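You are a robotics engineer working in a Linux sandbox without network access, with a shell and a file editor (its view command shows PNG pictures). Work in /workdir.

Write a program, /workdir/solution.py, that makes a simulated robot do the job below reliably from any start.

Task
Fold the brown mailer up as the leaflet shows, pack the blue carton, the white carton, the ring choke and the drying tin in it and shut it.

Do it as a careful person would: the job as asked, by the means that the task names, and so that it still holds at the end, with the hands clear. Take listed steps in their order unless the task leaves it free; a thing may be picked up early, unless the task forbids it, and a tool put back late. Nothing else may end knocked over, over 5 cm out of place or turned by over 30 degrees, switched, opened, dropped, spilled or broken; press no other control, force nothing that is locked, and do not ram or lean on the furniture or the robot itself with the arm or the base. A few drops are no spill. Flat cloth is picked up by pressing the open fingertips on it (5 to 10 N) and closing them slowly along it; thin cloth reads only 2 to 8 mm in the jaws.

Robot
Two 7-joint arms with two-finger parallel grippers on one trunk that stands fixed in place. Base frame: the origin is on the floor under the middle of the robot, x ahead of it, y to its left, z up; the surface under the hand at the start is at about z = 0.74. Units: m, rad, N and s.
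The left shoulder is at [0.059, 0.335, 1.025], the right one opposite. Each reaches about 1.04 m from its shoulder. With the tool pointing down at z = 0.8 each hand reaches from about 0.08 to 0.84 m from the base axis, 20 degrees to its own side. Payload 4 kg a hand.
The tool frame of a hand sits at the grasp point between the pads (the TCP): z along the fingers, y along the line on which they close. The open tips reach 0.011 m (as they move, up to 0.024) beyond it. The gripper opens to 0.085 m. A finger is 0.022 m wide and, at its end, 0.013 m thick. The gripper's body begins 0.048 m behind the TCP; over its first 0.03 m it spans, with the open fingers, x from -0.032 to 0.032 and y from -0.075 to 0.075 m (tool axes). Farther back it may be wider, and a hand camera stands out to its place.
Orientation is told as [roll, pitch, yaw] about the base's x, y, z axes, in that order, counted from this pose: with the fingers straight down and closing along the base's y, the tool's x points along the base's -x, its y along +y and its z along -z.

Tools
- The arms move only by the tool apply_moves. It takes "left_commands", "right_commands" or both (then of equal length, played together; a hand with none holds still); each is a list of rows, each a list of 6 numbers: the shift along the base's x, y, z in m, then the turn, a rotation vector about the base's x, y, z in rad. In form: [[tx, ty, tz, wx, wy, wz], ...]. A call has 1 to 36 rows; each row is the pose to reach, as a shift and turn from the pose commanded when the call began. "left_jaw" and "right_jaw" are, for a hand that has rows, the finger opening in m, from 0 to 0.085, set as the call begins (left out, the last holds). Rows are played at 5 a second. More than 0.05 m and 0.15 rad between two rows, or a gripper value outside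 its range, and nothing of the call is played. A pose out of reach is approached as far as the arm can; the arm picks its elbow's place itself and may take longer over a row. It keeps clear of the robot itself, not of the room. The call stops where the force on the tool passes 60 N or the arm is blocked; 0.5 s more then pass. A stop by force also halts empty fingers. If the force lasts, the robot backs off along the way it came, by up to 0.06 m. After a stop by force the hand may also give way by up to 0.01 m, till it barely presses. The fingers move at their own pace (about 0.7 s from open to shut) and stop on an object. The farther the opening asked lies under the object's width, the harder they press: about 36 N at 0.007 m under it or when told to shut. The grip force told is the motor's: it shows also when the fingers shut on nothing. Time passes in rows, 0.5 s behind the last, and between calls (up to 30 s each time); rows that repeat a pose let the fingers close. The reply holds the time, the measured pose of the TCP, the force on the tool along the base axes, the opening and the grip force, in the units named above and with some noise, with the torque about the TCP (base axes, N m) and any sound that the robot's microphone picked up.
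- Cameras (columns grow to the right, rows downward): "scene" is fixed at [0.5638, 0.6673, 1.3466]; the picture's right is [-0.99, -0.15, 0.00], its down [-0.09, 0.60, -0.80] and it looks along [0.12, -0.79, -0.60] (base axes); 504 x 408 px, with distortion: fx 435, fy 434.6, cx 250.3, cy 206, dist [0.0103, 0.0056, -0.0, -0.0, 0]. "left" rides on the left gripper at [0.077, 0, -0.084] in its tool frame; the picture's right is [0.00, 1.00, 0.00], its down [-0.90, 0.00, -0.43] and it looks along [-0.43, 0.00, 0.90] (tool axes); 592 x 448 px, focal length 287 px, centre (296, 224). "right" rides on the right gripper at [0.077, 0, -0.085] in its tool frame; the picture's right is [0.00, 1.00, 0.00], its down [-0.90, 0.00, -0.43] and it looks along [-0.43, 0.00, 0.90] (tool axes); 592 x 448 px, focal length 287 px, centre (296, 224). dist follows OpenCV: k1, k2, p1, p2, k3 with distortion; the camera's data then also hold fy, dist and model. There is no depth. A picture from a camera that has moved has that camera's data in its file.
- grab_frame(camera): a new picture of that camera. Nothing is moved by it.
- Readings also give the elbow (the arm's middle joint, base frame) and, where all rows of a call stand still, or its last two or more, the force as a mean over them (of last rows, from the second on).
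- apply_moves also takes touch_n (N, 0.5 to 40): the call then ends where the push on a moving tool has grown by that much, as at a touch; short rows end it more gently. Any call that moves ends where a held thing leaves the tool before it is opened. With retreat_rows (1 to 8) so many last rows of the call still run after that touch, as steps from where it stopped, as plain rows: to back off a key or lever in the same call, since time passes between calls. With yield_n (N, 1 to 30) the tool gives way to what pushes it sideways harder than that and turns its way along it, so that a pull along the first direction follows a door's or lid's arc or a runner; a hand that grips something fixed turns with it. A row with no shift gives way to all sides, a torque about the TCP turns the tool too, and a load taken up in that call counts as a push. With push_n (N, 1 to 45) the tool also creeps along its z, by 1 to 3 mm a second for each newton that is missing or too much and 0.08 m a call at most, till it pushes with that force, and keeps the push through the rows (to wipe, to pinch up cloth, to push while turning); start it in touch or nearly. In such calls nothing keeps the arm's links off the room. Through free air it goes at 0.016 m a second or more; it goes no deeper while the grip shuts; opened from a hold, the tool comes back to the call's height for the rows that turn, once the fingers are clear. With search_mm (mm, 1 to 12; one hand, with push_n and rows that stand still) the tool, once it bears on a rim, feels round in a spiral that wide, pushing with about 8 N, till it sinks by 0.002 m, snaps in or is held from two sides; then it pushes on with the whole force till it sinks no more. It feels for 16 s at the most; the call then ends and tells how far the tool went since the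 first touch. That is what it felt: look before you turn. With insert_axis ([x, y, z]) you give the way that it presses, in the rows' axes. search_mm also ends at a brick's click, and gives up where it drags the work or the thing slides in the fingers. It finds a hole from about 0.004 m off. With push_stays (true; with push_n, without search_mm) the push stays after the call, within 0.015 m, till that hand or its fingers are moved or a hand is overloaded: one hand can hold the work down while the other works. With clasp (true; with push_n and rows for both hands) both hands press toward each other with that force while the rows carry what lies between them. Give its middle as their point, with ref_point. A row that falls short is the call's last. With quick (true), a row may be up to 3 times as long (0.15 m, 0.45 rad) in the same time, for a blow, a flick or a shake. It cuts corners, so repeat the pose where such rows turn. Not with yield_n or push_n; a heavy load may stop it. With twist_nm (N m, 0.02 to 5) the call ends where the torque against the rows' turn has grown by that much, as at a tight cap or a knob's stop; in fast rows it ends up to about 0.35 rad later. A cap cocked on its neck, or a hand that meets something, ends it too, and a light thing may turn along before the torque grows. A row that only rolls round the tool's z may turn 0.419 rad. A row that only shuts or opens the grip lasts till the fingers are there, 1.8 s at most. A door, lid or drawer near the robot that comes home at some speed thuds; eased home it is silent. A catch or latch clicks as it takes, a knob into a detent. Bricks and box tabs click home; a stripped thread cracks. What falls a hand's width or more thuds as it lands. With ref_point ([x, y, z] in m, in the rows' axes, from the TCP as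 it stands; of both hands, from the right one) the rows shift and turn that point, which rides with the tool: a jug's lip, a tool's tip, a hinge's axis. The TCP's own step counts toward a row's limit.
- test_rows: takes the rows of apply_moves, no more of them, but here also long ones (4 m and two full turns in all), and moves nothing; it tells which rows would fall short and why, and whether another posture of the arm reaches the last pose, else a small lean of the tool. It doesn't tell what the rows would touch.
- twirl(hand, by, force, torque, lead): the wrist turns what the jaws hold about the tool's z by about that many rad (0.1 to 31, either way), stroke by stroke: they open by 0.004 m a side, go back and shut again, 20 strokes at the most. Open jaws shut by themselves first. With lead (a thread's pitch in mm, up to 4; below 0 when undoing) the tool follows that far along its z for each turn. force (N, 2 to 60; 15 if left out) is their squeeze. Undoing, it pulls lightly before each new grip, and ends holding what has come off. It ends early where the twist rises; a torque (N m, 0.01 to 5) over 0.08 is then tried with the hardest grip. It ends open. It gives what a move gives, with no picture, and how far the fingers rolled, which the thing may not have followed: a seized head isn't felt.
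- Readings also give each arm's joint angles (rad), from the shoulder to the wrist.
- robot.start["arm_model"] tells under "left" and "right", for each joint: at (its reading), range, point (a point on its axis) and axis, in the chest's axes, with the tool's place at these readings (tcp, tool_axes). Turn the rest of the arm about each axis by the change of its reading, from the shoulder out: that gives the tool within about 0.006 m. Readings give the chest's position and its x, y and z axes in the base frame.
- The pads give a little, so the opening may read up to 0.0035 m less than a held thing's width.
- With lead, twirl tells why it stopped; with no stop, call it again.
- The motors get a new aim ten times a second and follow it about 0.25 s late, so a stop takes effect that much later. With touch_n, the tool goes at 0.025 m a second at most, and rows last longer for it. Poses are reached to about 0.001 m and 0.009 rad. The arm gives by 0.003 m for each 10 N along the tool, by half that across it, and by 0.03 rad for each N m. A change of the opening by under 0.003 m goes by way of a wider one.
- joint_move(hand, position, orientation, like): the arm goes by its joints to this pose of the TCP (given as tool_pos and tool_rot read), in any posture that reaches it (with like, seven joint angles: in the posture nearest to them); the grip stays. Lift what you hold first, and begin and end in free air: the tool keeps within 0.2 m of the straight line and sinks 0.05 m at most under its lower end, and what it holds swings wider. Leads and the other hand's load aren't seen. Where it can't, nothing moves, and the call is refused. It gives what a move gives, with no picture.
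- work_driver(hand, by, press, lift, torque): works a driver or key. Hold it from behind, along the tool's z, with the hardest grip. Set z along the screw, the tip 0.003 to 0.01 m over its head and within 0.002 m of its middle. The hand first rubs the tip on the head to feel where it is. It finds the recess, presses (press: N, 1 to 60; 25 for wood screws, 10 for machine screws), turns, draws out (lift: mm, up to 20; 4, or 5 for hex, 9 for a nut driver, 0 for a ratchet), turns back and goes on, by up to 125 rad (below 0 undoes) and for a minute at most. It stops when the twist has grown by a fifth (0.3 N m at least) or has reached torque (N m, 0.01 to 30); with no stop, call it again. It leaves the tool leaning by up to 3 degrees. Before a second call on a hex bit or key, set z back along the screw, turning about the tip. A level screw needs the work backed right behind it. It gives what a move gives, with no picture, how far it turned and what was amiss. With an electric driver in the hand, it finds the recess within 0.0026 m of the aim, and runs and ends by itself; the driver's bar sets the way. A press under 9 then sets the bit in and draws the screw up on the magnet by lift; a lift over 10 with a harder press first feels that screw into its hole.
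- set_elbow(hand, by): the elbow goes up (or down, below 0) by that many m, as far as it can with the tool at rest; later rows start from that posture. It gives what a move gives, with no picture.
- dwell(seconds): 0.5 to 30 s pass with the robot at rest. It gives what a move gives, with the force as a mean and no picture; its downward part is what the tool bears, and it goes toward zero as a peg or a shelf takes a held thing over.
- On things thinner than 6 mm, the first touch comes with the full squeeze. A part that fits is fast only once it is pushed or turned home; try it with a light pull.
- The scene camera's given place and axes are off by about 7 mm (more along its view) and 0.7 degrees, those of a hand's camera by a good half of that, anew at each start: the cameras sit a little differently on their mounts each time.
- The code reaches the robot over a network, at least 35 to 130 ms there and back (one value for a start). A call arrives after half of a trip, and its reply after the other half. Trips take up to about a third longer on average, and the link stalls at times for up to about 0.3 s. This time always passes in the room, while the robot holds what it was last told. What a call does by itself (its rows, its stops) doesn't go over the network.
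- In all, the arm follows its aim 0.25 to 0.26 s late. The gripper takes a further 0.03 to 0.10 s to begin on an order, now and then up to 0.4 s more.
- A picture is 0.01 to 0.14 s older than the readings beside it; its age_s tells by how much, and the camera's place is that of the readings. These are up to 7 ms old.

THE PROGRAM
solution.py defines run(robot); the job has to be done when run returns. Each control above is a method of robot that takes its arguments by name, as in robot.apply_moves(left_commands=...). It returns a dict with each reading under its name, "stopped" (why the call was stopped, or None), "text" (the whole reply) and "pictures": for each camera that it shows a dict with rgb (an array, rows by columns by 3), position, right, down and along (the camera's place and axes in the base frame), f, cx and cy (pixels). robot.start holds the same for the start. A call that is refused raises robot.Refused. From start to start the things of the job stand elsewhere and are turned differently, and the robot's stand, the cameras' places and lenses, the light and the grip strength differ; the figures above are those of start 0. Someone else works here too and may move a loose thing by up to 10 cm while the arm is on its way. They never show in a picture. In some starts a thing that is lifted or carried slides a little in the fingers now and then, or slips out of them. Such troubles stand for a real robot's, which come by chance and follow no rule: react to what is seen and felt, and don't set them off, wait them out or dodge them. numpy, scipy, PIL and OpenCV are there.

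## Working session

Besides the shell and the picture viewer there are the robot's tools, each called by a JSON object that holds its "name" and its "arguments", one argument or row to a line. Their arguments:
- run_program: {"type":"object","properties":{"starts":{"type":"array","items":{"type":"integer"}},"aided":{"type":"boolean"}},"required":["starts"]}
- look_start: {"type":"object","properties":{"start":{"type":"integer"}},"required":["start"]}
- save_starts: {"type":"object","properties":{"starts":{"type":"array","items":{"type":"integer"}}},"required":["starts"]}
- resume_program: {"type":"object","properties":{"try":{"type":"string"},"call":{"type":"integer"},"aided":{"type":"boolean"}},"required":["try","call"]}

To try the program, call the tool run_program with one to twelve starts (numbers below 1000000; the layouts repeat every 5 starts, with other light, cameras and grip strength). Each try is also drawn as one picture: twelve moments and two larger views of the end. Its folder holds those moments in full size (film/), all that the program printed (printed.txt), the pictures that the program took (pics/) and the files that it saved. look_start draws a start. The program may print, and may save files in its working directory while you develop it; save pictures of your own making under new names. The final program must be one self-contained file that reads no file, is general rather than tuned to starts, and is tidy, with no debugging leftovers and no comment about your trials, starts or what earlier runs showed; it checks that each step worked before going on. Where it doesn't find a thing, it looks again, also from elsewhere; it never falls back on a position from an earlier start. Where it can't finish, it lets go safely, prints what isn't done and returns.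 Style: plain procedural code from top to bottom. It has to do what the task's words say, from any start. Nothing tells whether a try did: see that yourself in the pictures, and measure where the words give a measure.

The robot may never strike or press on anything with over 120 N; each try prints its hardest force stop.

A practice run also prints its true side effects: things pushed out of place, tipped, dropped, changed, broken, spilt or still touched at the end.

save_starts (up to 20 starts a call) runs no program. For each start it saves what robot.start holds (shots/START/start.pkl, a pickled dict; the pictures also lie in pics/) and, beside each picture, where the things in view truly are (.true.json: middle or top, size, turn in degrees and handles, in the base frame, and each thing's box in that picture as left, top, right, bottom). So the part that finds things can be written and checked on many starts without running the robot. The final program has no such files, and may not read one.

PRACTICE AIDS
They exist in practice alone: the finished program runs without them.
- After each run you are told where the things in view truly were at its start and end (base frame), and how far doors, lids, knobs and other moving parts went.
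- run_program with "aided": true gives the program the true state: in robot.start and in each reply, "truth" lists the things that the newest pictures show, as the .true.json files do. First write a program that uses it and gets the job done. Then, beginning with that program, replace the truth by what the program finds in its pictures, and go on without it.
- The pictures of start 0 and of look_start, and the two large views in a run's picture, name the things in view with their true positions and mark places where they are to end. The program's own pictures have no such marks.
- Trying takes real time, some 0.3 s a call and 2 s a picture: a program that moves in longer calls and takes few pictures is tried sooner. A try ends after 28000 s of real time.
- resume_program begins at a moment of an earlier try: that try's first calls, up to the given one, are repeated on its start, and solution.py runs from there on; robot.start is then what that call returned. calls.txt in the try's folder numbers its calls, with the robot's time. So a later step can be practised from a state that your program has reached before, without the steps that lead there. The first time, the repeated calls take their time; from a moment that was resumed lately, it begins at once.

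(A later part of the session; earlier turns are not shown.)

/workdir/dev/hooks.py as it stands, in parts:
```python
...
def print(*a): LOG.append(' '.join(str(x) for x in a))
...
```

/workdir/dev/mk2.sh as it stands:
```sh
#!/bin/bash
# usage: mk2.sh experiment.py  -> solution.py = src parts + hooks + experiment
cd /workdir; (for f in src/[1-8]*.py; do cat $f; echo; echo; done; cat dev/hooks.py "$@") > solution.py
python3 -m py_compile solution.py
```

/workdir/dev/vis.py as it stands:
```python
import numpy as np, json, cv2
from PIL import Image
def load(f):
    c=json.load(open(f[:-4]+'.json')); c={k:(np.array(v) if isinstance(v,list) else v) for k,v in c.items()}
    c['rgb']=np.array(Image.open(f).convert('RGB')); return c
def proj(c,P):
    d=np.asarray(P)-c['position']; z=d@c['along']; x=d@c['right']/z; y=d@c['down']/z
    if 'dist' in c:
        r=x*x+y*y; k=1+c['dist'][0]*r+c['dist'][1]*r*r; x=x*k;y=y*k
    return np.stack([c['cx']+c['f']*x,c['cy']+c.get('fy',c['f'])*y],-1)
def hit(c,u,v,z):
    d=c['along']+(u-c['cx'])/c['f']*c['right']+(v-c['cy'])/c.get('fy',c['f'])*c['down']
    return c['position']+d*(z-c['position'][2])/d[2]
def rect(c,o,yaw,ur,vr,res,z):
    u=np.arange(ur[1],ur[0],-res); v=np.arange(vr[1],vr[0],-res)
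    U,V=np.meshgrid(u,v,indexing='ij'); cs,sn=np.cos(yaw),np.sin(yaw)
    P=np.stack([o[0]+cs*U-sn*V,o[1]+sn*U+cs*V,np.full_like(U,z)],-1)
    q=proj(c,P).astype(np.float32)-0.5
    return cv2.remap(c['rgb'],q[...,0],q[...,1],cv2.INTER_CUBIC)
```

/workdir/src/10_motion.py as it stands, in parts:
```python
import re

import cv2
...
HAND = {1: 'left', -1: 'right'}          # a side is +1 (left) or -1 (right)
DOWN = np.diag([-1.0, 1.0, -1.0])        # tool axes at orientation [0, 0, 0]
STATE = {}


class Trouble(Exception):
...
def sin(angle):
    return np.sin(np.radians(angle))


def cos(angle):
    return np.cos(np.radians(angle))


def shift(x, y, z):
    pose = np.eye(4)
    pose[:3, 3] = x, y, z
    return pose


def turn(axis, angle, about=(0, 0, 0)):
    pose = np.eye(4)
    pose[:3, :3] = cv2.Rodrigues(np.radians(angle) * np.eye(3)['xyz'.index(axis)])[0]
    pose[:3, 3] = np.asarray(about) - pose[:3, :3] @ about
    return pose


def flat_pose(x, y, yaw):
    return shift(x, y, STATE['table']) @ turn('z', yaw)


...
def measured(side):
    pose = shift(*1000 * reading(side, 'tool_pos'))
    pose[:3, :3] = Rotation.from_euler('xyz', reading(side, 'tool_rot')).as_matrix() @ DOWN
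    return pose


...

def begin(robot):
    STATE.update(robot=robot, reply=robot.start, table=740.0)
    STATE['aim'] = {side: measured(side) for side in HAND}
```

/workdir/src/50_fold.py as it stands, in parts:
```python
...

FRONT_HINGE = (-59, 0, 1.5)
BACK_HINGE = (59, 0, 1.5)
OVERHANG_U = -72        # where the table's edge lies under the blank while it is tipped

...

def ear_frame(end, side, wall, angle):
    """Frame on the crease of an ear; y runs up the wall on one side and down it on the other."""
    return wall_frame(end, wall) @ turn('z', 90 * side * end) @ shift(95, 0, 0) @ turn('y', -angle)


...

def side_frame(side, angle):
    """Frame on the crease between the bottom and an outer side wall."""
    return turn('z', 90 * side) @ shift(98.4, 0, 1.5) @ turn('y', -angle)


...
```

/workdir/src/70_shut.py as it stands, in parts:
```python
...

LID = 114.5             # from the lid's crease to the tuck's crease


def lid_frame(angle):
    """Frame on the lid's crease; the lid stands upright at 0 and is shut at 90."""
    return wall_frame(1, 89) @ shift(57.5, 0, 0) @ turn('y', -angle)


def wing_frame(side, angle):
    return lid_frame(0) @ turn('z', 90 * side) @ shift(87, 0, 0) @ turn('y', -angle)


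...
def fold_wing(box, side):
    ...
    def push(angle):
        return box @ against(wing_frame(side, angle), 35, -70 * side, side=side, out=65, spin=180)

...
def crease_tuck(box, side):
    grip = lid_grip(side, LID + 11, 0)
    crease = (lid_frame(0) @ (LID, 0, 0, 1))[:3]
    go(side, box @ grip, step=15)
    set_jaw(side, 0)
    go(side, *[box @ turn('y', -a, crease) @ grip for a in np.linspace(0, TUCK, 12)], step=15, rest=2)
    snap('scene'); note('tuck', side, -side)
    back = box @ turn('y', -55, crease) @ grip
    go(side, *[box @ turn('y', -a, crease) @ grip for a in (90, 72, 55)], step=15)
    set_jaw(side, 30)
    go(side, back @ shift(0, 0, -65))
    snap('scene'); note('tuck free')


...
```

```bash
cd /workdir; python3 - <<'EOF'
import json,pickle,os,sys,numpy as np
sys.path.insert(0,'dev'); from kin import rot
for s in sorted(map(int,os.listdir('shots'))):
    if s<8: continue
    st=pickle.load(open(f'/workdir/shots/{s}/start.pkl','rb')); seen={}
    for c in ('scene','left','right'):
        for t in json.load(open(f'/workdir/shots/{s}/pics/000_{c}.true.json'))['things']: seen[t['name']]=t
    o=f"{s} {seen['brown mailer']['centre']} z{st['chest position'][2]:.3f} "
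    for h in ('left','right'):
        p=st['pictures'][h]; R=rot(st[h+'_tool_rot']); m=R.T@(np.array(p['position'])-st[h+'_tool_pos']); a=R.T@p['along']
        o+=f"| {np.round(np.array(st[h+'_tool_pos'])*1000).astype(int).tolist()} {p['rgb'].shape[:2]} f{p['f']:.0f} {np.round(m*1000).astype(int).tolist()} {np.degrees(np.arctan2(-a[0],a[2])):.0f} {'D' if 'dist' in p else ''} b{p['rgb'].mean():.0f}"
    print(o)
EOF
```

```text
8 [0.608, 0.033, 0.741] z1.025 | [469, 275, 1055] (448, 592) f287 [77, 0, -84] 26  b75| [436, -146, 1070] (448, 592) f287 [77, 0, -84] 26  b65
9 [0.623, -0.05, 0.741] z1.025 | [507, 195, 1050] (448, 592) f287 [78, 0, -84] 25  b98| [507, -196, 1014] (448, 592) f287 [77, 0, -84] 25  b106
10 [0.61, -0.042, 0.741] z1.025 | [501, 212, 1004] (448, 592) f287 [78, 0, -84] 25  b92| [505, -202, 994] (448, 592) f287 [77, 0, -84] 25  b87
11 [0.608, -0.044, 0.741] z1.025 | [528, 130, 1013] (448, 592) f287 [77, -1, -84] 26  b96| [429, -166, 1078] (448, 592) f287 [77, 0, -84] 25  b84
12 [0.602, 0.003, 0.741] z1.025 | [512, 183, 1025] (448, 592) f287 [78, 0, -84] 25  b107| [483, -248, 1057] (448, 592) f287 [77, 0, -84] 25  b110
13 [0.608, 0.032, 0.741] z1.025 | [503, 206, 978] (448, 592) f287 [78, -1, -84] 25  b109| [519, -161, 995] (448, 592) f287 [77, 0, -84] 25  b116
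14 [0.623, -0.051, 0.741] z1.025 | [438, 142, 1076] (448, 592) f287 [77, 0, -80] 25  b91| [467, -278, 1029] (448, 592) f287 [77, 1, -84] 25  b86
15 [0.61, -0.042, 0.741] z1.025 | [510, 188, 1014] (448, 592) f287 [78, 0, -84] 25  b98| [470, -273, 1063] (448, 592) f287 [77, 0, -84] 25  b96
16 [0.608, -0.044, 0.741] z1.025 | [504, 204, 1023] (448, 592) f287 [78, 0, -84] 25  b96| [472, -269, 1018] (448, 592) f287 [77, 0, -85] 25  b86
17 [0.602, 0.003, 0.741] z1.025 | [487, 241, 1058] (448, 592) f287 [77, -1, -84] 25  b70| [476, -262, 1046] (448, 592) f287 [77, 0, -85] 26  b76
18 [0.608, 0.032, 0.741] z1.025 | [526, 248, 987] (448, 592) f287 [77, -1, -84] 26  b120| [511, -184, 1041] (448, 592) f287 [77, 0, -85] 26  b98
19 [0.623, -0.05, 0.741] z1.025 | [502, 207, 1036] (448, 592) f287 [77, 1, -84] 26  b86| [417, -194, 1074] (448, 592) f287 [76, 0, -84] 26  b87
101 [0.608, -0.044, 0.741] z1.025 | [438, 140, 1076] (448, 592) f287 [77, 0, -84] 26  b73| [551, -299, 989] (448, 592) f287 [77, 0, -84] 26  b76
202 [0.602, 0.003, 0.741] z1.025 | [508, 191, 996] (448, 592) f287 [77, 0, -84] 26  b85| [488, -239, 1061] (448, 592) f287 [77, 0, -84] 25  b84
303 [0.608, 0.032, 0.741] z1.025 | [490, 236, 980] (448, 592) f287 [76, 0, -84] 25  b100| [522, -149, 1000] (448, 592) f287 [77, 0, -84] 25  b108
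404 [0.623, -0.051, 0.741] z1.025 | [431, 161, 1074] (448, 592) f287 [77, 0, -84] 26  b89| [421, -185, 1066] (448, 592) f287 [77, 0, -85] 25  b91
505 [0.61, -0.042, 0.741] z1.025 | [523, 149, 1022] (448, 592) f287 [76, -1, -84] 25  b82| [477, -261, 1019] (448, 592) f287 [77, 0, -85] 25  b86
1006 [0.608, -0.044, 0.741] z1.025 | [440, 131, 1073] (448, 592) f287 [77, 1, -84] 26  b76| [464, -283, 1059] (448, 592) f287 [77, 0, -84] 26  b103
2007 [0.602, 0.003, 0.741] z1.025 | [507, 195, 1041] (448, 592) f287 [76, -1, -84] 26  b91| [435, -149, 1053] (448, 592) f287 [77, 0, -85] 25  b84
3008 [0.608, 0.032, 0.741] z1.025 | [496, 223, 1052] (448, 592) f287 [80, 0, -83] 26  b90| [506, -198, 1031] (448, 592) f287 [77, 0, -84] 26  b93
4009 [0.623, -0.051, 0.741] z1.025 | [523, 148, 981] (448, 592) f287 [77, -1, -84] 25  b72| [499, -216, 1017] (448, 592) f287 [77, 0, -84] 25  b97
5010 [0.61, -0.041, 0.741] z1.025 | [502, 207, 1055] (448, 592) f287 [78, 0, -84] 25  b101| [480, -254, 1019] (448, 592) f287 [77, 0, -84] 25  b106
60011 [0.608, -0.044, 0.741] z1.025 | [439, 138, 1079] (448, 592) f287 [77, -1, -85] 26  b93| [489, -237, 997] (448, 592) f287 [77, 0, -84] 26  b100
70012 [0.602, 0.003, 0.741] z1.025 | [436, 147, 1080] (448, 592) f287 [77, 1, -84] 25  b106| [503, -206, 1059] (448, 592) f287 [77, 0, -84] 25  b99
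80013 [0.608, 0.032, 0.741] z1.025 | [427, 170, 1074] (448, 592) f287 [77, -1, -84] 25  b83| [430, -162, 1063] (448, 592) f287 [77, 0, -85] 25  b88
90014 [0.623, -0.051, 0.741] z1.025 | [513, 180, 979] (448, 592) f287 [77, -1, -84] 25  b77| [478, -258, 1062] (448, 592) f287 [77, 0, -85] 25  b77
100015 [0.61, -0.042, 0.741] z1.025 | [442, 126, 1061] (448, 592) f287 [76, -1, -84] 25  b88| [498, -217, 1004] (448, 592) f287 [77, 0, -84] 25  b84
200016 [0.608, -0.044, 0.741] z1.025 | [442, 127, 1061] (448, 592) f287 [77, -1, -84] 25  b82| [491, -234, 1060] (448, 592) f287 [77, 0, -84] 25  b86
300017 [0.602, 0.003, 0.741] z1.025 | [499, 216, 1050] (448, 592) f287 [76, -1, -84] 26  b87| [472, -270, 1076] (448, 592) f287 [77, 0, -84] 25  b89
400018 [0.608, 0.033, 0.741] z1.025 | [488, 239, 1023] (448, 592) f287 [77, -1, -84] 26  b83| [507, -196, 986] (448, 592) f287 [77, 1, -84] 26  b90
500019 [0.623, -0.05, 0.741] z1.025 | [498, 216, 986] (448, 592) f287 [76, -1, -84] 26  b98| [302, -580, 1063] (448, 592) f287 [77, 0, -84] 26  b79
600020 [0.61, -0.041, 0.741] z1.025 | [524, 146, 1030] (448, 592) f287 [78, -1, -84] 25  b118| [482, -250, 988] (448, 592) f287 [77, 0, -84] 25  b120
```

```bash
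cd /workdir; python3 - <<'EOF'
import json,pickle,os,sys,numpy as np,cv2
from scipy import ndimage as ndi
for s in sorted(map(int,os.listdir('shots'))):
    st=pickle.load(open(f'/workdir/shots/{s}/start.pkl','rb')); o=f'{s}: '
    for h in ('left','right'):
        p=st['pictures'][h]; g=p['rgb'].max(-1)<0.45*np.median(p['rgb'].max(-1)); g[:230]=0; g=ndi.binary_opening(g,iterations=3)
        L,n=ndi.label(g); keep=np.unique(L[-1]); g=np.isin(L,keep[keep>0])
        T=[]
        for a,b in ((100,296),(296,500)):
            ys,xs=np.nonzero(g[:,a:b]); y=ys.min(); m=ys<y+25; T.append(((xs[m].max() if a==100 else xs[m].min())+a,y))
        j=json.load(open(f'shots/{s}/pics/000_{h}.json'))
        o+=f"sep {T[1][0]-T[0][0]} mid {(T[1][0]+T[0][0])/2:.0f} y {T[0][1]} f {p['f']:.1f} {j['f']:.1f} w{st[h+'_gripper_width']*1000:.0f} | "
    if s<20 or s>1e5: print(o)
EOF
cat shots/17/pics/000_right.json
```

```text
0: sep 222 mid 287 y 276 f 287.1 287.1 w85 | sep 206 mid 305 y 265 f 287.1 287.1 w85 | 
1: sep 195 mid 292 y 272 f 287.1 287.1 w85 | sep 198 mid 302 y 273 f 287.1 287.1 w85 | 
2: sep 206 mid 300 y 273 f 287.1 287.1 w85 | sep 221 mid 294 y 282 f 287.1 287.1 w85 | 
3: sep 208 mid 297 y 286 f 287.1 287.1 w85 | sep 200 mid 307 y 280 f 287.1 287.1 w85 | 
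4: sep 205 mid 292 y 270 f 287.1 287.1 w86 | sep 204 mid 294 y 278 f 287.1 287.1 w85 | 
5: sep 212 mid 293 y 280 f 287.1 287.1 w85 | sep 220 mid 280 y 283 f 287.1 287.1 w85 | 
6: sep 198 mid 291 y 281 f 287.1 287.1 w85 | sep 222 mid 302 y 277 f 287.1 287.1 w85 | 
7: sep 213 mid 300 y 270 f 287.1 287.1 w85 | sep 206 mid 305 y 272 f 287.1 287.1 w85 | 
8: sep 214 mid 302 y 284 f 287.1 287.1 w85 | sep 205 mid 292 y 280 f 287.1 287.1 w85 | 
9: sep 202 mid 289 y 264 f 287.1 287.1 w85 | sep 214 mid 303 y 271 f 287.1 287.1 w85 | 
10: sep 202 mid 298 y 269 f 287.1 287.1 w85 | sep 210 mid 296 y 278 f 287.1 287.1 w85 | 
11: sep 197 mid 304 y 272 f 287.1 287.1 w85 | sep 204 mid 299 y 274 f 287.1 287.1 w85 | 
12: sep 205 mid 298 y 272 f 287.1 287.1 w85 | sep 207 mid 286 y 285 f 287.1 287.1 w85 | 
13: sep 197 mid 292 y 275 f 287.1 287.1 w85 | sep 190 mid 302 y 279 f 287.1 287.1 w85 | 
14: sep 189 mid 286 y 267 f 287.1 287.1 w85 | sep 210 mid 298 y 273 f 287.1 287.1 w85 | 
15: sep 204 mid 292 y 273 f 287.1 287.1 w85 | sep 213 mid 300 y 271 f 287.1 287.1 w85 | 
16: sep 223 mid 302 y 280 f 287.1 287.1 w85 | sep 202 mid 297 y 289 f 287.1 287.1 w85 | 
17: sep 193 mid 286 y 262 f 287.1 287.1 w85 | sep 194 mid 300 y 268 f 287.1 287.1 w85 | 
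18: sep 206 mid 297 y 276 f 287.1 287.1 w85 | sep 202 mid 294 y 271 f 287.1 287.1 w85 | 
19: sep 215 mid 302 y 267 f 287.1 287.1 w85 | sep 200 mid 292 y 279 f 287.1 287.1 w85 | 
100015: sep 214 mid 294 y 273 f 287.1 287.1 w85 | sep 212 mid 298 y 278 f 287.1 287.1 w85 | 
200016: sep 209 mid 294 y 268 f 287.1 287.1 w85 | sep 193 mid 288 y 274 f 287.1 287.1 w85 | 
300017: sep 222 mid 281 y 270 f 287.1 287.1 w85 | sep 203 mid 294 y 270 f 287.1 287.1 w85 | 
400018: sep 211 mid 302 y 283 f 287.1 287.1 w85 | sep 217 mid 302 y 276 f 287.1 287.1 w86 | 
500019: sep 208 mid 300 y 277 f 287.1 287.1 w85 | sep 203 mid 286 y 275 f 287.1 287.1 w85 | 
600020: sep 191 mid 292 y 274 f 287.1 287.1 w85 | sep 212 mid 298 y 273 f 287.1 287.1 w85 | 
{"position": [0.3989, -0.2622, 1.1306], "right": [0.0016, 1.0, 0.0007], "down": [0.9023, -0.0018, 0.4312], "along": [0.4312, -0.0, -0.9023], "f": 287.1, "cx": 296.0, "cy": 224.0, "age_s": 0.036}
```

```bash
cd /workdir; cat > dev/col.py <<'EOF'
import json,pickle,os,sys,numpy as np,cv2
sys.path.insert(0,'dev'); from vis import proj
D={}
for s in sorted(map(int,os.listdir('shots'))):
    st=pickle.load(open(f'/workdir/shots/{s}/start.pkl','rb')); seen={}
    for c in ('scene','left','right'):
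        for t in json.load(open(f'/workdir/shots/{s}/pics/000_{c}.true.json'))['things']: seen[t['name']]=t
    for h in ('left','right'):
        p={k:np.array(v) for k,v in st['pictures'][h].items()}; im=p['rgb'].astype(float)
        def col(P):
            x,y=proj(p,P).astype(int)
            if 5<x<586 and 5<y<255: return np.median(im[y-3:y+4,x-3:x+4].reshape(-1,3),0)
        sg=1 if h=='left' else -1
        mat=np.median([c for c in (col([x,sg*y,.74]) for x in np.arange(.5,.7,.02) for y in np.arange(.25,.45,.02)) if c is not None] or [[np.nan]*3],0)
        if np.isnan(mat[0]): continue
        D.setdefault('mat',[]).append((mat,mat))
        for n,P in (('card',np.array(seen['brown mailer']['centre'])+(-.02,0,0)),('floor',[.3,sg*.2,0]),('floor2',[.45,sg*.5,0]),('blue',np.array(seen['blue carton']['centre'])+(0,0,.01)),('white',np.array(seen['white carton']['centre'])+(0,0,.01))):
            c=col(P)
            if c is not None: D.setdefault(n,[]).append((c,mat))
        D.setdefault('finger',[]).append((np.median(im[400:420,60:90].reshape(-1,3),0),mat))
for n,a in D.items():
    a=np.array(a); c=a[:,0]; m=a[:,1]; L=np.log(c+4); M=np.log(m+4)
    f=lambda L:np.c_[L[:,0]-L[:,2],L[:,1]-(L[:,0]+L[:,2])/2,L.mean(1)]
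    print(n,len(a),np.median(c,0),'abs',np.percentile(f(L),[3,50,97],axis=0).T.round(2).tolist(),'rel',np.percentile(f(L)-f(M),[3,50,97],axis=0).T.round(2).tolist())
EOF
python3 -W ignore dev/col.py
```

```text
mat 78 [107. 130. 130.] abs [[-0.29, -0.22, -0.13], [0.06, 0.09, 0.12], [4.61, 4.83, 5.05]] rel [[0.0, 0.0, 0.0], [0.0, 0.0, 0.0], [0.0, 0.0, 0.0]]
card 76 [149. 133.  97.] abs [[0.29, 0.39, 0.48], [0.05, 0.09, 0.11], [4.63, 4.86, 5.13]] rel [[0.56, 0.6, 0.66], [-0.02, -0.01, 0.01], [-0.08, 0.02, 0.13]]
floor 78 [ 98.  109.5 106. ] abs [[-0.18, -0.08, 0.02], [0.05, 0.07, 0.1], [4.4, 4.68, 5.04]] rel [[0.07, 0.13, 0.18], [-0.03, -0.02, -0.0], [-0.34, -0.17, 0.12]]
floor2 78 [63. 72. 67.] abs [[-0.13, -0.05, 0.02], [0.06, 0.09, 0.12], [4.04, 4.26, 4.56]] rel [[0.13, 0.16, 0.2], [-0.02, 0.0, 0.02], [-0.74, -0.57, -0.43]]
finger 78 [15.  17.5 15. ] abs [[-0.13, -0.04, 0.06], [0.03, 0.08, 0.12], [2.44, 2.99, 3.41]] rel [[0.09, 0.18, 0.26], [-0.05, -0.02, 0.03], [-2.36, -1.83, -1.57]]
blue 25 [ 55.  93. 163.] abs [[-1.29, -1.06, -0.24], [-0.09, -0.04, 0.0], [4.36, 4.59, 4.96]] rel [[-1.02, -0.86, -0.01], [-0.19, -0.13, -0.08], [-0.33, -0.22, 0.1]]
white 3 [191. 199. 191.] abs [[-0.06, 0.01, 0.01], [0.04, 0.06, 0.06], [5.27, 5.28, 5.3]] rel [[0.2, 0.22, 0.23], [-0.05, -0.05, -0.05], [0.47, 0.49, 0.51]]
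```

```bash
cd /workdir; cat > src/20_mailer.py <<'EOF'
# -------------------------------------------------------------- the mailer
# KNOWN holds the mailer's place, the angles of its creases (0 is flat), the table's
# height and the errors of the hand cameras' mounts, all as last measured.

LID = 114.5             # from the lid's crease to the tuck's crease
FRONT_HINGE = (-59, 0, 1.5)
BACK_HINGE = (59, 0, 1.5)
ENDS = {-1: 'front', 1: 'back'}
CREASES = ['front wall', 'back wall', 'lid', 'tuck'] + [
    f'{hand} {part}' for hand in HAND.values()
    for part in ('front ear', 'back ear', 'outer wall', 'wall top', 'inner wall', 'wing')]


def mailer_frame(known=KNOWN):
    return shift(known['x'], known['y'], known['table']) @ turn('z', known['yaw'])


# A panel's frame lies on its crease: x runs across the panel, y along the crease and z into the box.

def wall_frame(end, angle):
    return turn('z', 90 - 90 * end) @ shift(59, 0, 1.5) @ turn('y', -angle)


def ear_frame(end, side, wall, angle):
    return wall_frame(end, wall) @ turn('z', 90 * side * end) @ shift(95, 0, 0) @ turn('y', -angle)


def side_frame(side, angle):
    return turn('z', 90 * side) @ shift(98.4, 0, 1.5) @ turn('y', -angle)


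def lid_frame(angle, wall=89):
    return wall_frame(1, wall) @ shift(57.5, 0, 0) @ turn('y', -angle)


def wing_frame(side, angle, lid):
    return lid @ turn('z', 90 * side) @ shift(87, 0, 0) @ turn('y', -angle)


def mailer_panels(known):
    """The corners of each panel of the 3 mm card, in the base frame."""
    def both(*half):
        return [(x, y * sign) for x, y in half for sign in (1, -1)]

    lid = lid_frame(known['lid'], known['back wall'])
    panels = [(shift(0, 0, 1.5), both((-59, 98.4), (59, 98.4))),
              (wall_frame(-1, known['front wall']), both((0, 95), (58, 95))),
              (wall_frame(1, known['back wall']), both((0, 95), (57.5, 95))),
              (lid, both((0, 87), (LID, 87))),
              (lid @ shift(LID, 0, 0) @ turn('y', -known['tuck']), both((0, 82.5), (34, 82.5), (46, 76), (52.5, 64)))]
    for side, hand in HAND.items():
        outer = side_frame(side, known[f'{hand} outer wall'])
        top = outer @ shift(57.9, 0, 0) @ turn('y', -known[f'{hand} wall top'])
        inner = top @ shift(6.7, 0, 0) @ turn('y', -known[f'{hand} inner wall'])
        wing = (0, 1.5), (18, 9.5), (28.5, 19.5), (41, 36.5), (49, 50.5), (49, 90.5), (0, 108)
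        panels += [(outer, both((0, 60.5), (57.9, 60.5))), (top, both((0, 58), (6.7, 56.5))),
                   (inner, both((0, 56.5), (56.8, 53))),
                   (wing_frame(side, known[f'{hand} wing'], lid), [(x, -side * y) for x, y in wing])]
        for end, name in ENDS.items():
            ear = (0, 3), (54, 3), (55, 39.7), (30, 54), (0, 56)
            frame = ear_frame(end, side, known[f'{name} wall'], known[f'{hand} {name} ear'])
            panels.append((frame, [(x, -side * end * y) for x, y in ear]))
    place = mailer_frame(known)
    return [carried(place @ frame, [(x, y, z) for x, y in outline for z in (-1.5, 1.5)]) for frame, outline in panels]
EOF
cat > src/30_seeing.py <<'EOF'
# ------------------------------------------------------------------ seeing

MOUNT_ERRORS = {'right': 3, 'down': 3, 'along': 6, 'pitch': 0.4, 'pan': 0.4, 'roll': 0.4}


def take_view(side):
    """A picture of a hand's camera, as warmth (red against blue) and light, both relative to the mat."""
    picture = STATE['robot'].grab_frame(camera=HAND[side])['pictures'][HAND[side]]
    pose = shift(*1000 * np.array(picture['position']))
    pose[:3, :3] = np.column_stack([picture['right'], picture['down'], picture['along']])
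    colour = np.log(cv2.GaussianBlur(np.float32(picture['rgb']), (0, 0), 0.7) + 4)
    view = {'side': side, 'pose': pose, 'f': picture['f'], 'centre': np.array([picture['cx'], picture['cy']]) - 0.5}
    warmth, light = colour[..., 0] - colour[..., 2], colour.mean(axis=2)
    if side not in STATE['mat']:
        grid = [(x, side * y, KNOWN['table']) for x in range(510, 800, 10) for y in range(150, 500, 10)]
        on_table = sampled(np.dstack([warmth, light]), project(view, np.array(grid)))
        on_table = on_table[on_table[:, 1] > np.nanpercentile(on_table[:, 1], 80) - 0.5]
        STATE['mat'][side] = np.median(on_table[on_table[:, 0] < np.percentile(on_table[:, 0], 15) + 0.1], axis=0)
    view['warmth'], view['light'] = warmth - STATE['mat'][side][0], light - STATE['mat'][side][1]
    return view


def camera_pose(view, known=KNOWN):
    right, down, along, pitch, pan, roll = (known[view['side'], name] for name in MOUNT_ERRORS)
    return view['pose'] @ shift(right, down, along) @ turn('x', pitch) @ turn('y', pan) @ turn('z', roll)


def project(view, points, known=KNOWN):
    local = carried(np.linalg.inv(camera_pose(view, known)), points)
    return view['centre'] + view['f'] * local[:, :2] / np.maximum(local[:, 2:], 20)


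def sampled(image, pixels):
    """The image's values at the pixels; NaN outside it."""
    pixels = np.float32(pixels)[None]
    return cv2.remap(np.float32(image), pixels[..., 0], pixels[..., 1], cv2.INTER_NEAREST, borderValue=(np.nan,) * 4)[0]


def silhouette(view, solids, known=KNOWN):
    """The part of the picture that these convex solids cover."""
    image = np.zeros(view['light'].shape, np.uint8)
    pixels = np.int32(np.round(16 * project(view, np.vstack(solids), known)))
    for corners in np.split(pixels, np.cumsum([len(solid) for solid in solids])[:-1]):
        cv2.fillConvexPoly(image, cv2.convexHull(corners), 1, shift=4)
    return image


def fit_solids(views, masks, solids_of, guess, spread, scales):
    """Adjust the numbers named in spread till the solids cover, in each view, what its mask shows.

    A mask is 1 on the thing, 0 beside it and NaN where something may hide it.  spread tells how
    far each number may be from the guess; scales are the sizes of blur, from coarse to fine.
    """
    def errors(values):
        known = {**guess, **dict(zip(spread, values))}
        solids = solids_of(known)
        return [np.nan_to_num(silhouette(view, solids, known) - mask) for view, mask in zip(views, masks)]

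    def blurred(values, scale):
        small = [cv2.resize(e, None, fx=1 / scale, fy=1 / scale, interpolation=cv2.INTER_AREA) for e in errors(values)]
        return np.concatenate([cv2.GaussianBlur(image, (0, 0), 1).ravel() for image in small])

    start, width = np.array([guess[name] for name in spread], float), np.array(list(spread.values()), float)
    values = start.copy()
    for scale in scales:
        error = blurred(values, scale)
        probes = np.minimum(width / 2, scale / 2)
        slope = np.column_stack([blurred(values + probe, scale) - blurred(values - probe, scale) for probe in np.diag(probes)]) / (2 * probes)
        weighted = slope.T * (4 / (1 + (error / 0.3) ** 2))
        values -= np.linalg.solve(weighted @ slope + np.diag(width ** -2), weighted @ error + (values - start) / width ** 2)
    return {**guess, **dict(zip(spread, values))}


def card_mask(view):
    mask = np.clip((view['warmth'] - 0.2) / 0.25, 0, 1)
    fingers = (view['light'] < -1) & (view['warmth'] < 0.4)
    mask[cv2.dilate(cv2.morphologyEx(np.uint8(fingers), cv2.MORPH_OPEN, np.ones((5, 5))), np.ones((11, 11))) > 0] = np.nan
    return mask
EOF
python3 - <<'EOF'
s=open('/workdir/src/10_motion.py').read()
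s=s.replace("STATE = {}\n","STATE = {}\nKNOWN = {}\n")
s=s.replace("shift(x, y, STATE['table'])","shift(x, y, KNOWN['table'])")
s=s.replace("""def turn(axis, angle, about=(0, 0, 0)):
    pose = np.eye(4)
    pose[:3, :3] = cv2.Rodrigues(np.radians(angle) * np.eye(3)['xyz'.index(axis)])[0]
    pose[:3, 3] = np.asarray(about) - pose[:3, :3] @ about
    return pose
""","""def turn(axis, angle, about=None):
    a, b = {'x': (1, 2), 'y': (2, 0), 'z': (0, 1)}[axis]
    pose = np.eye(4)
    pose[a, a] = pose[b, b] = cos(angle)
    pose[b, a], pose[a, b] = sin(angle), -sin(angle)
    if about is not None:
        pose[:3, 3] = np.asarray(about) - pose[:3, :3] @ about
    return pose


def carried(pose, points):
    return np.asarray(points, float) @ pose[:3, :3].T + pose[:3, 3]
""")
s=s.replace("np.sin(np.radians(angle))","math.sin(math.radians(angle))").replace("np.cos(np.radians(angle))","math.cos(math.radians(angle))").replace("import re\n","import math\nimport re\n")
s=s[:s.index('def begin(robot)')].rstrip()+'\n'
open('/workdir/src/10_motion.py','w').write(s)
f=open('/workdir/src/50_fold.py').read()
f=f.replace("FRONT_HINGE = (-59, 0, 1.5)\nBACK_HINGE = (59, 0, 1.5)\n","")
import re
for n in ('wall_frame','ear_frame','side_frame'):
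    f=re.sub(r'def %s\(.*?\n\n\n'%n,'',f,count=1,flags=re.S)
open('/workdir/src/50_fold.py','w').write(f)
f=open('/workdir/src/70_shut.py').read()
f=f.replace("LID = 114.5             # from the lid's crease to the tuck's crease\n\n\n","")
for n in ('lid_frame','wing_frame'):
    f=re.sub(r'def %s\(.*?\n\n\n'%n,'',f,count=1,flags=re.S)
f=f.replace("wing_frame(side, angle), 35","wing_frame(side, angle, lid_frame(0)), 35").replace("TUCK, 12","105, 12")
open('/workdir/src/70_shut.py','w').write(f)
open('/workdir/src/80_job.py','w').write('''def begin(robot):
    STATE.update(robot=robot, reply=robot.start, mat={})
    STATE['aim'] = {side: measured(side) for side in HAND}
    KNOWN.update(dict.fromkeys(CREASES + [(side, name) for side in HAND for name in MOUNT_ERRORS], 0.0))
    KNOWN.update(x=600.0, y=0.0, yaw=0.0, table=740.0)
''')
EOF
cat > dev/off.py <<'EOF'
"""helpers for offline vision tests"""
import sys, json, time, numpy as np, cv2, pickle, glob, os
sys.path.insert(0,'/workdir'); sys.path.insert(0,'/workdir/dev')
import solution as m
from vis import load
class Player:
    def __init__(s): s.start=pickle.load(open('/workdir/shots/0/start.pkl','rb')); s.next=None
    def grab_frame(s,camera): return {'pictures':{camera:s.next}}
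P=Player()
def reset(): m.begin(P)
def view(f):
    P.next=load(f); v=m.take_view(1 if 'left' in f else -1); v['rgb']=P.next['rgb']; v['file']=f; return v
def overlay(views,solids,known=None,masks=None,out='/workdir/pics/a.png',cols=3,scale=1):
    ims=[]
    for i,v in enumerate(views):
        im=v['rgb'].copy(); S=m.silhouette(v,solids[i] if isinstance(solids,tuple) else solids,known[i] if isinstance(known,tuple) else known or m.KNOWN)
        if masks is not None: im[np.isnan(masks[i])]=im[np.isnan(masks[i])]//2+np.uint8([0,0,90])
        cs,_=cv2.findContours(S,cv2.RETR_LIST,cv2.CHAIN_APPROX_NONE); cv2.drawContours(im,cs,-1,(255,0,0),1); ims.append(im[::-1,::-1])
    while len(ims)%cols: ims.append(ims[0]*0)
    im=np.vstack([np.hstack(ims[i:i+cols]) for i in range(0,len(ims),cols)])
    cv2.imwrite(out,cv2.resize(im,None,fx=scale,fy=scale,interpolation=cv2.INTER_AREA)[...,::-1])
EOF
cat > dev/v1.py <<'EOF'
from off import *
reset()
fs=['shots/0/pics/000_left.png','runs/002_start0/pics/027_left.png']+[f'runs/003_start0/pics/{f}_left.png' for f in ('003','006','008','010','031')]
V=[view(f) for f in fs]; M=[m.card_mask(v) for v in V]; print(m.STATE['mat'])
t=time.time(); K=m.fit_solids(V[:1],M[:1],m.mailer_panels,m.KNOWN,dict(x=80,y=80,yaw=30),(32,32,32,16,16,8,8,4,4)); print(time.time()-t,K['x'],K['y'],K['yaw'])
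t=time.time(); K=m.fit_solids(V,M,m.mailer_panels,K,dict(x=80,y=80,yaw=30)|{(1,n):s for n,s in m.MOUNT_ERRORS.items()},(8,8,4,4,2,2,2)); print(time.time()-t,{k:round(v,2) for k,v in K.items() if v})
overlay(V[1:],m.mailer_panels(K),K,M[1:])
EOF
echo 'def main(robot): pass' > dev/x0.py; dev/mk2.sh dev/x0.py; python3 dev/v1.py
```

```text
{1: array([-0.19849777,  5.2083583 ], dtype=float32)}
0.161574125289917 608.6462916913329 -46.89036150028658 -4.659277550075452
2.8816330432891846 {(1, 'right'): np.float64(2.66), (1, 'down'): np.float64(2.87), (1, 'along'): np.float64(8.41), (1, 'pitch'): np.float64(0.29), (1, 'pan'): np.float64(0.02), (1, 'roll'): np.float64(0.0), 'x': np.float64(610.55), 'y': np.float64(-41.42), 'yaw': np.float64(-4.24), 'table': 740.0}
```

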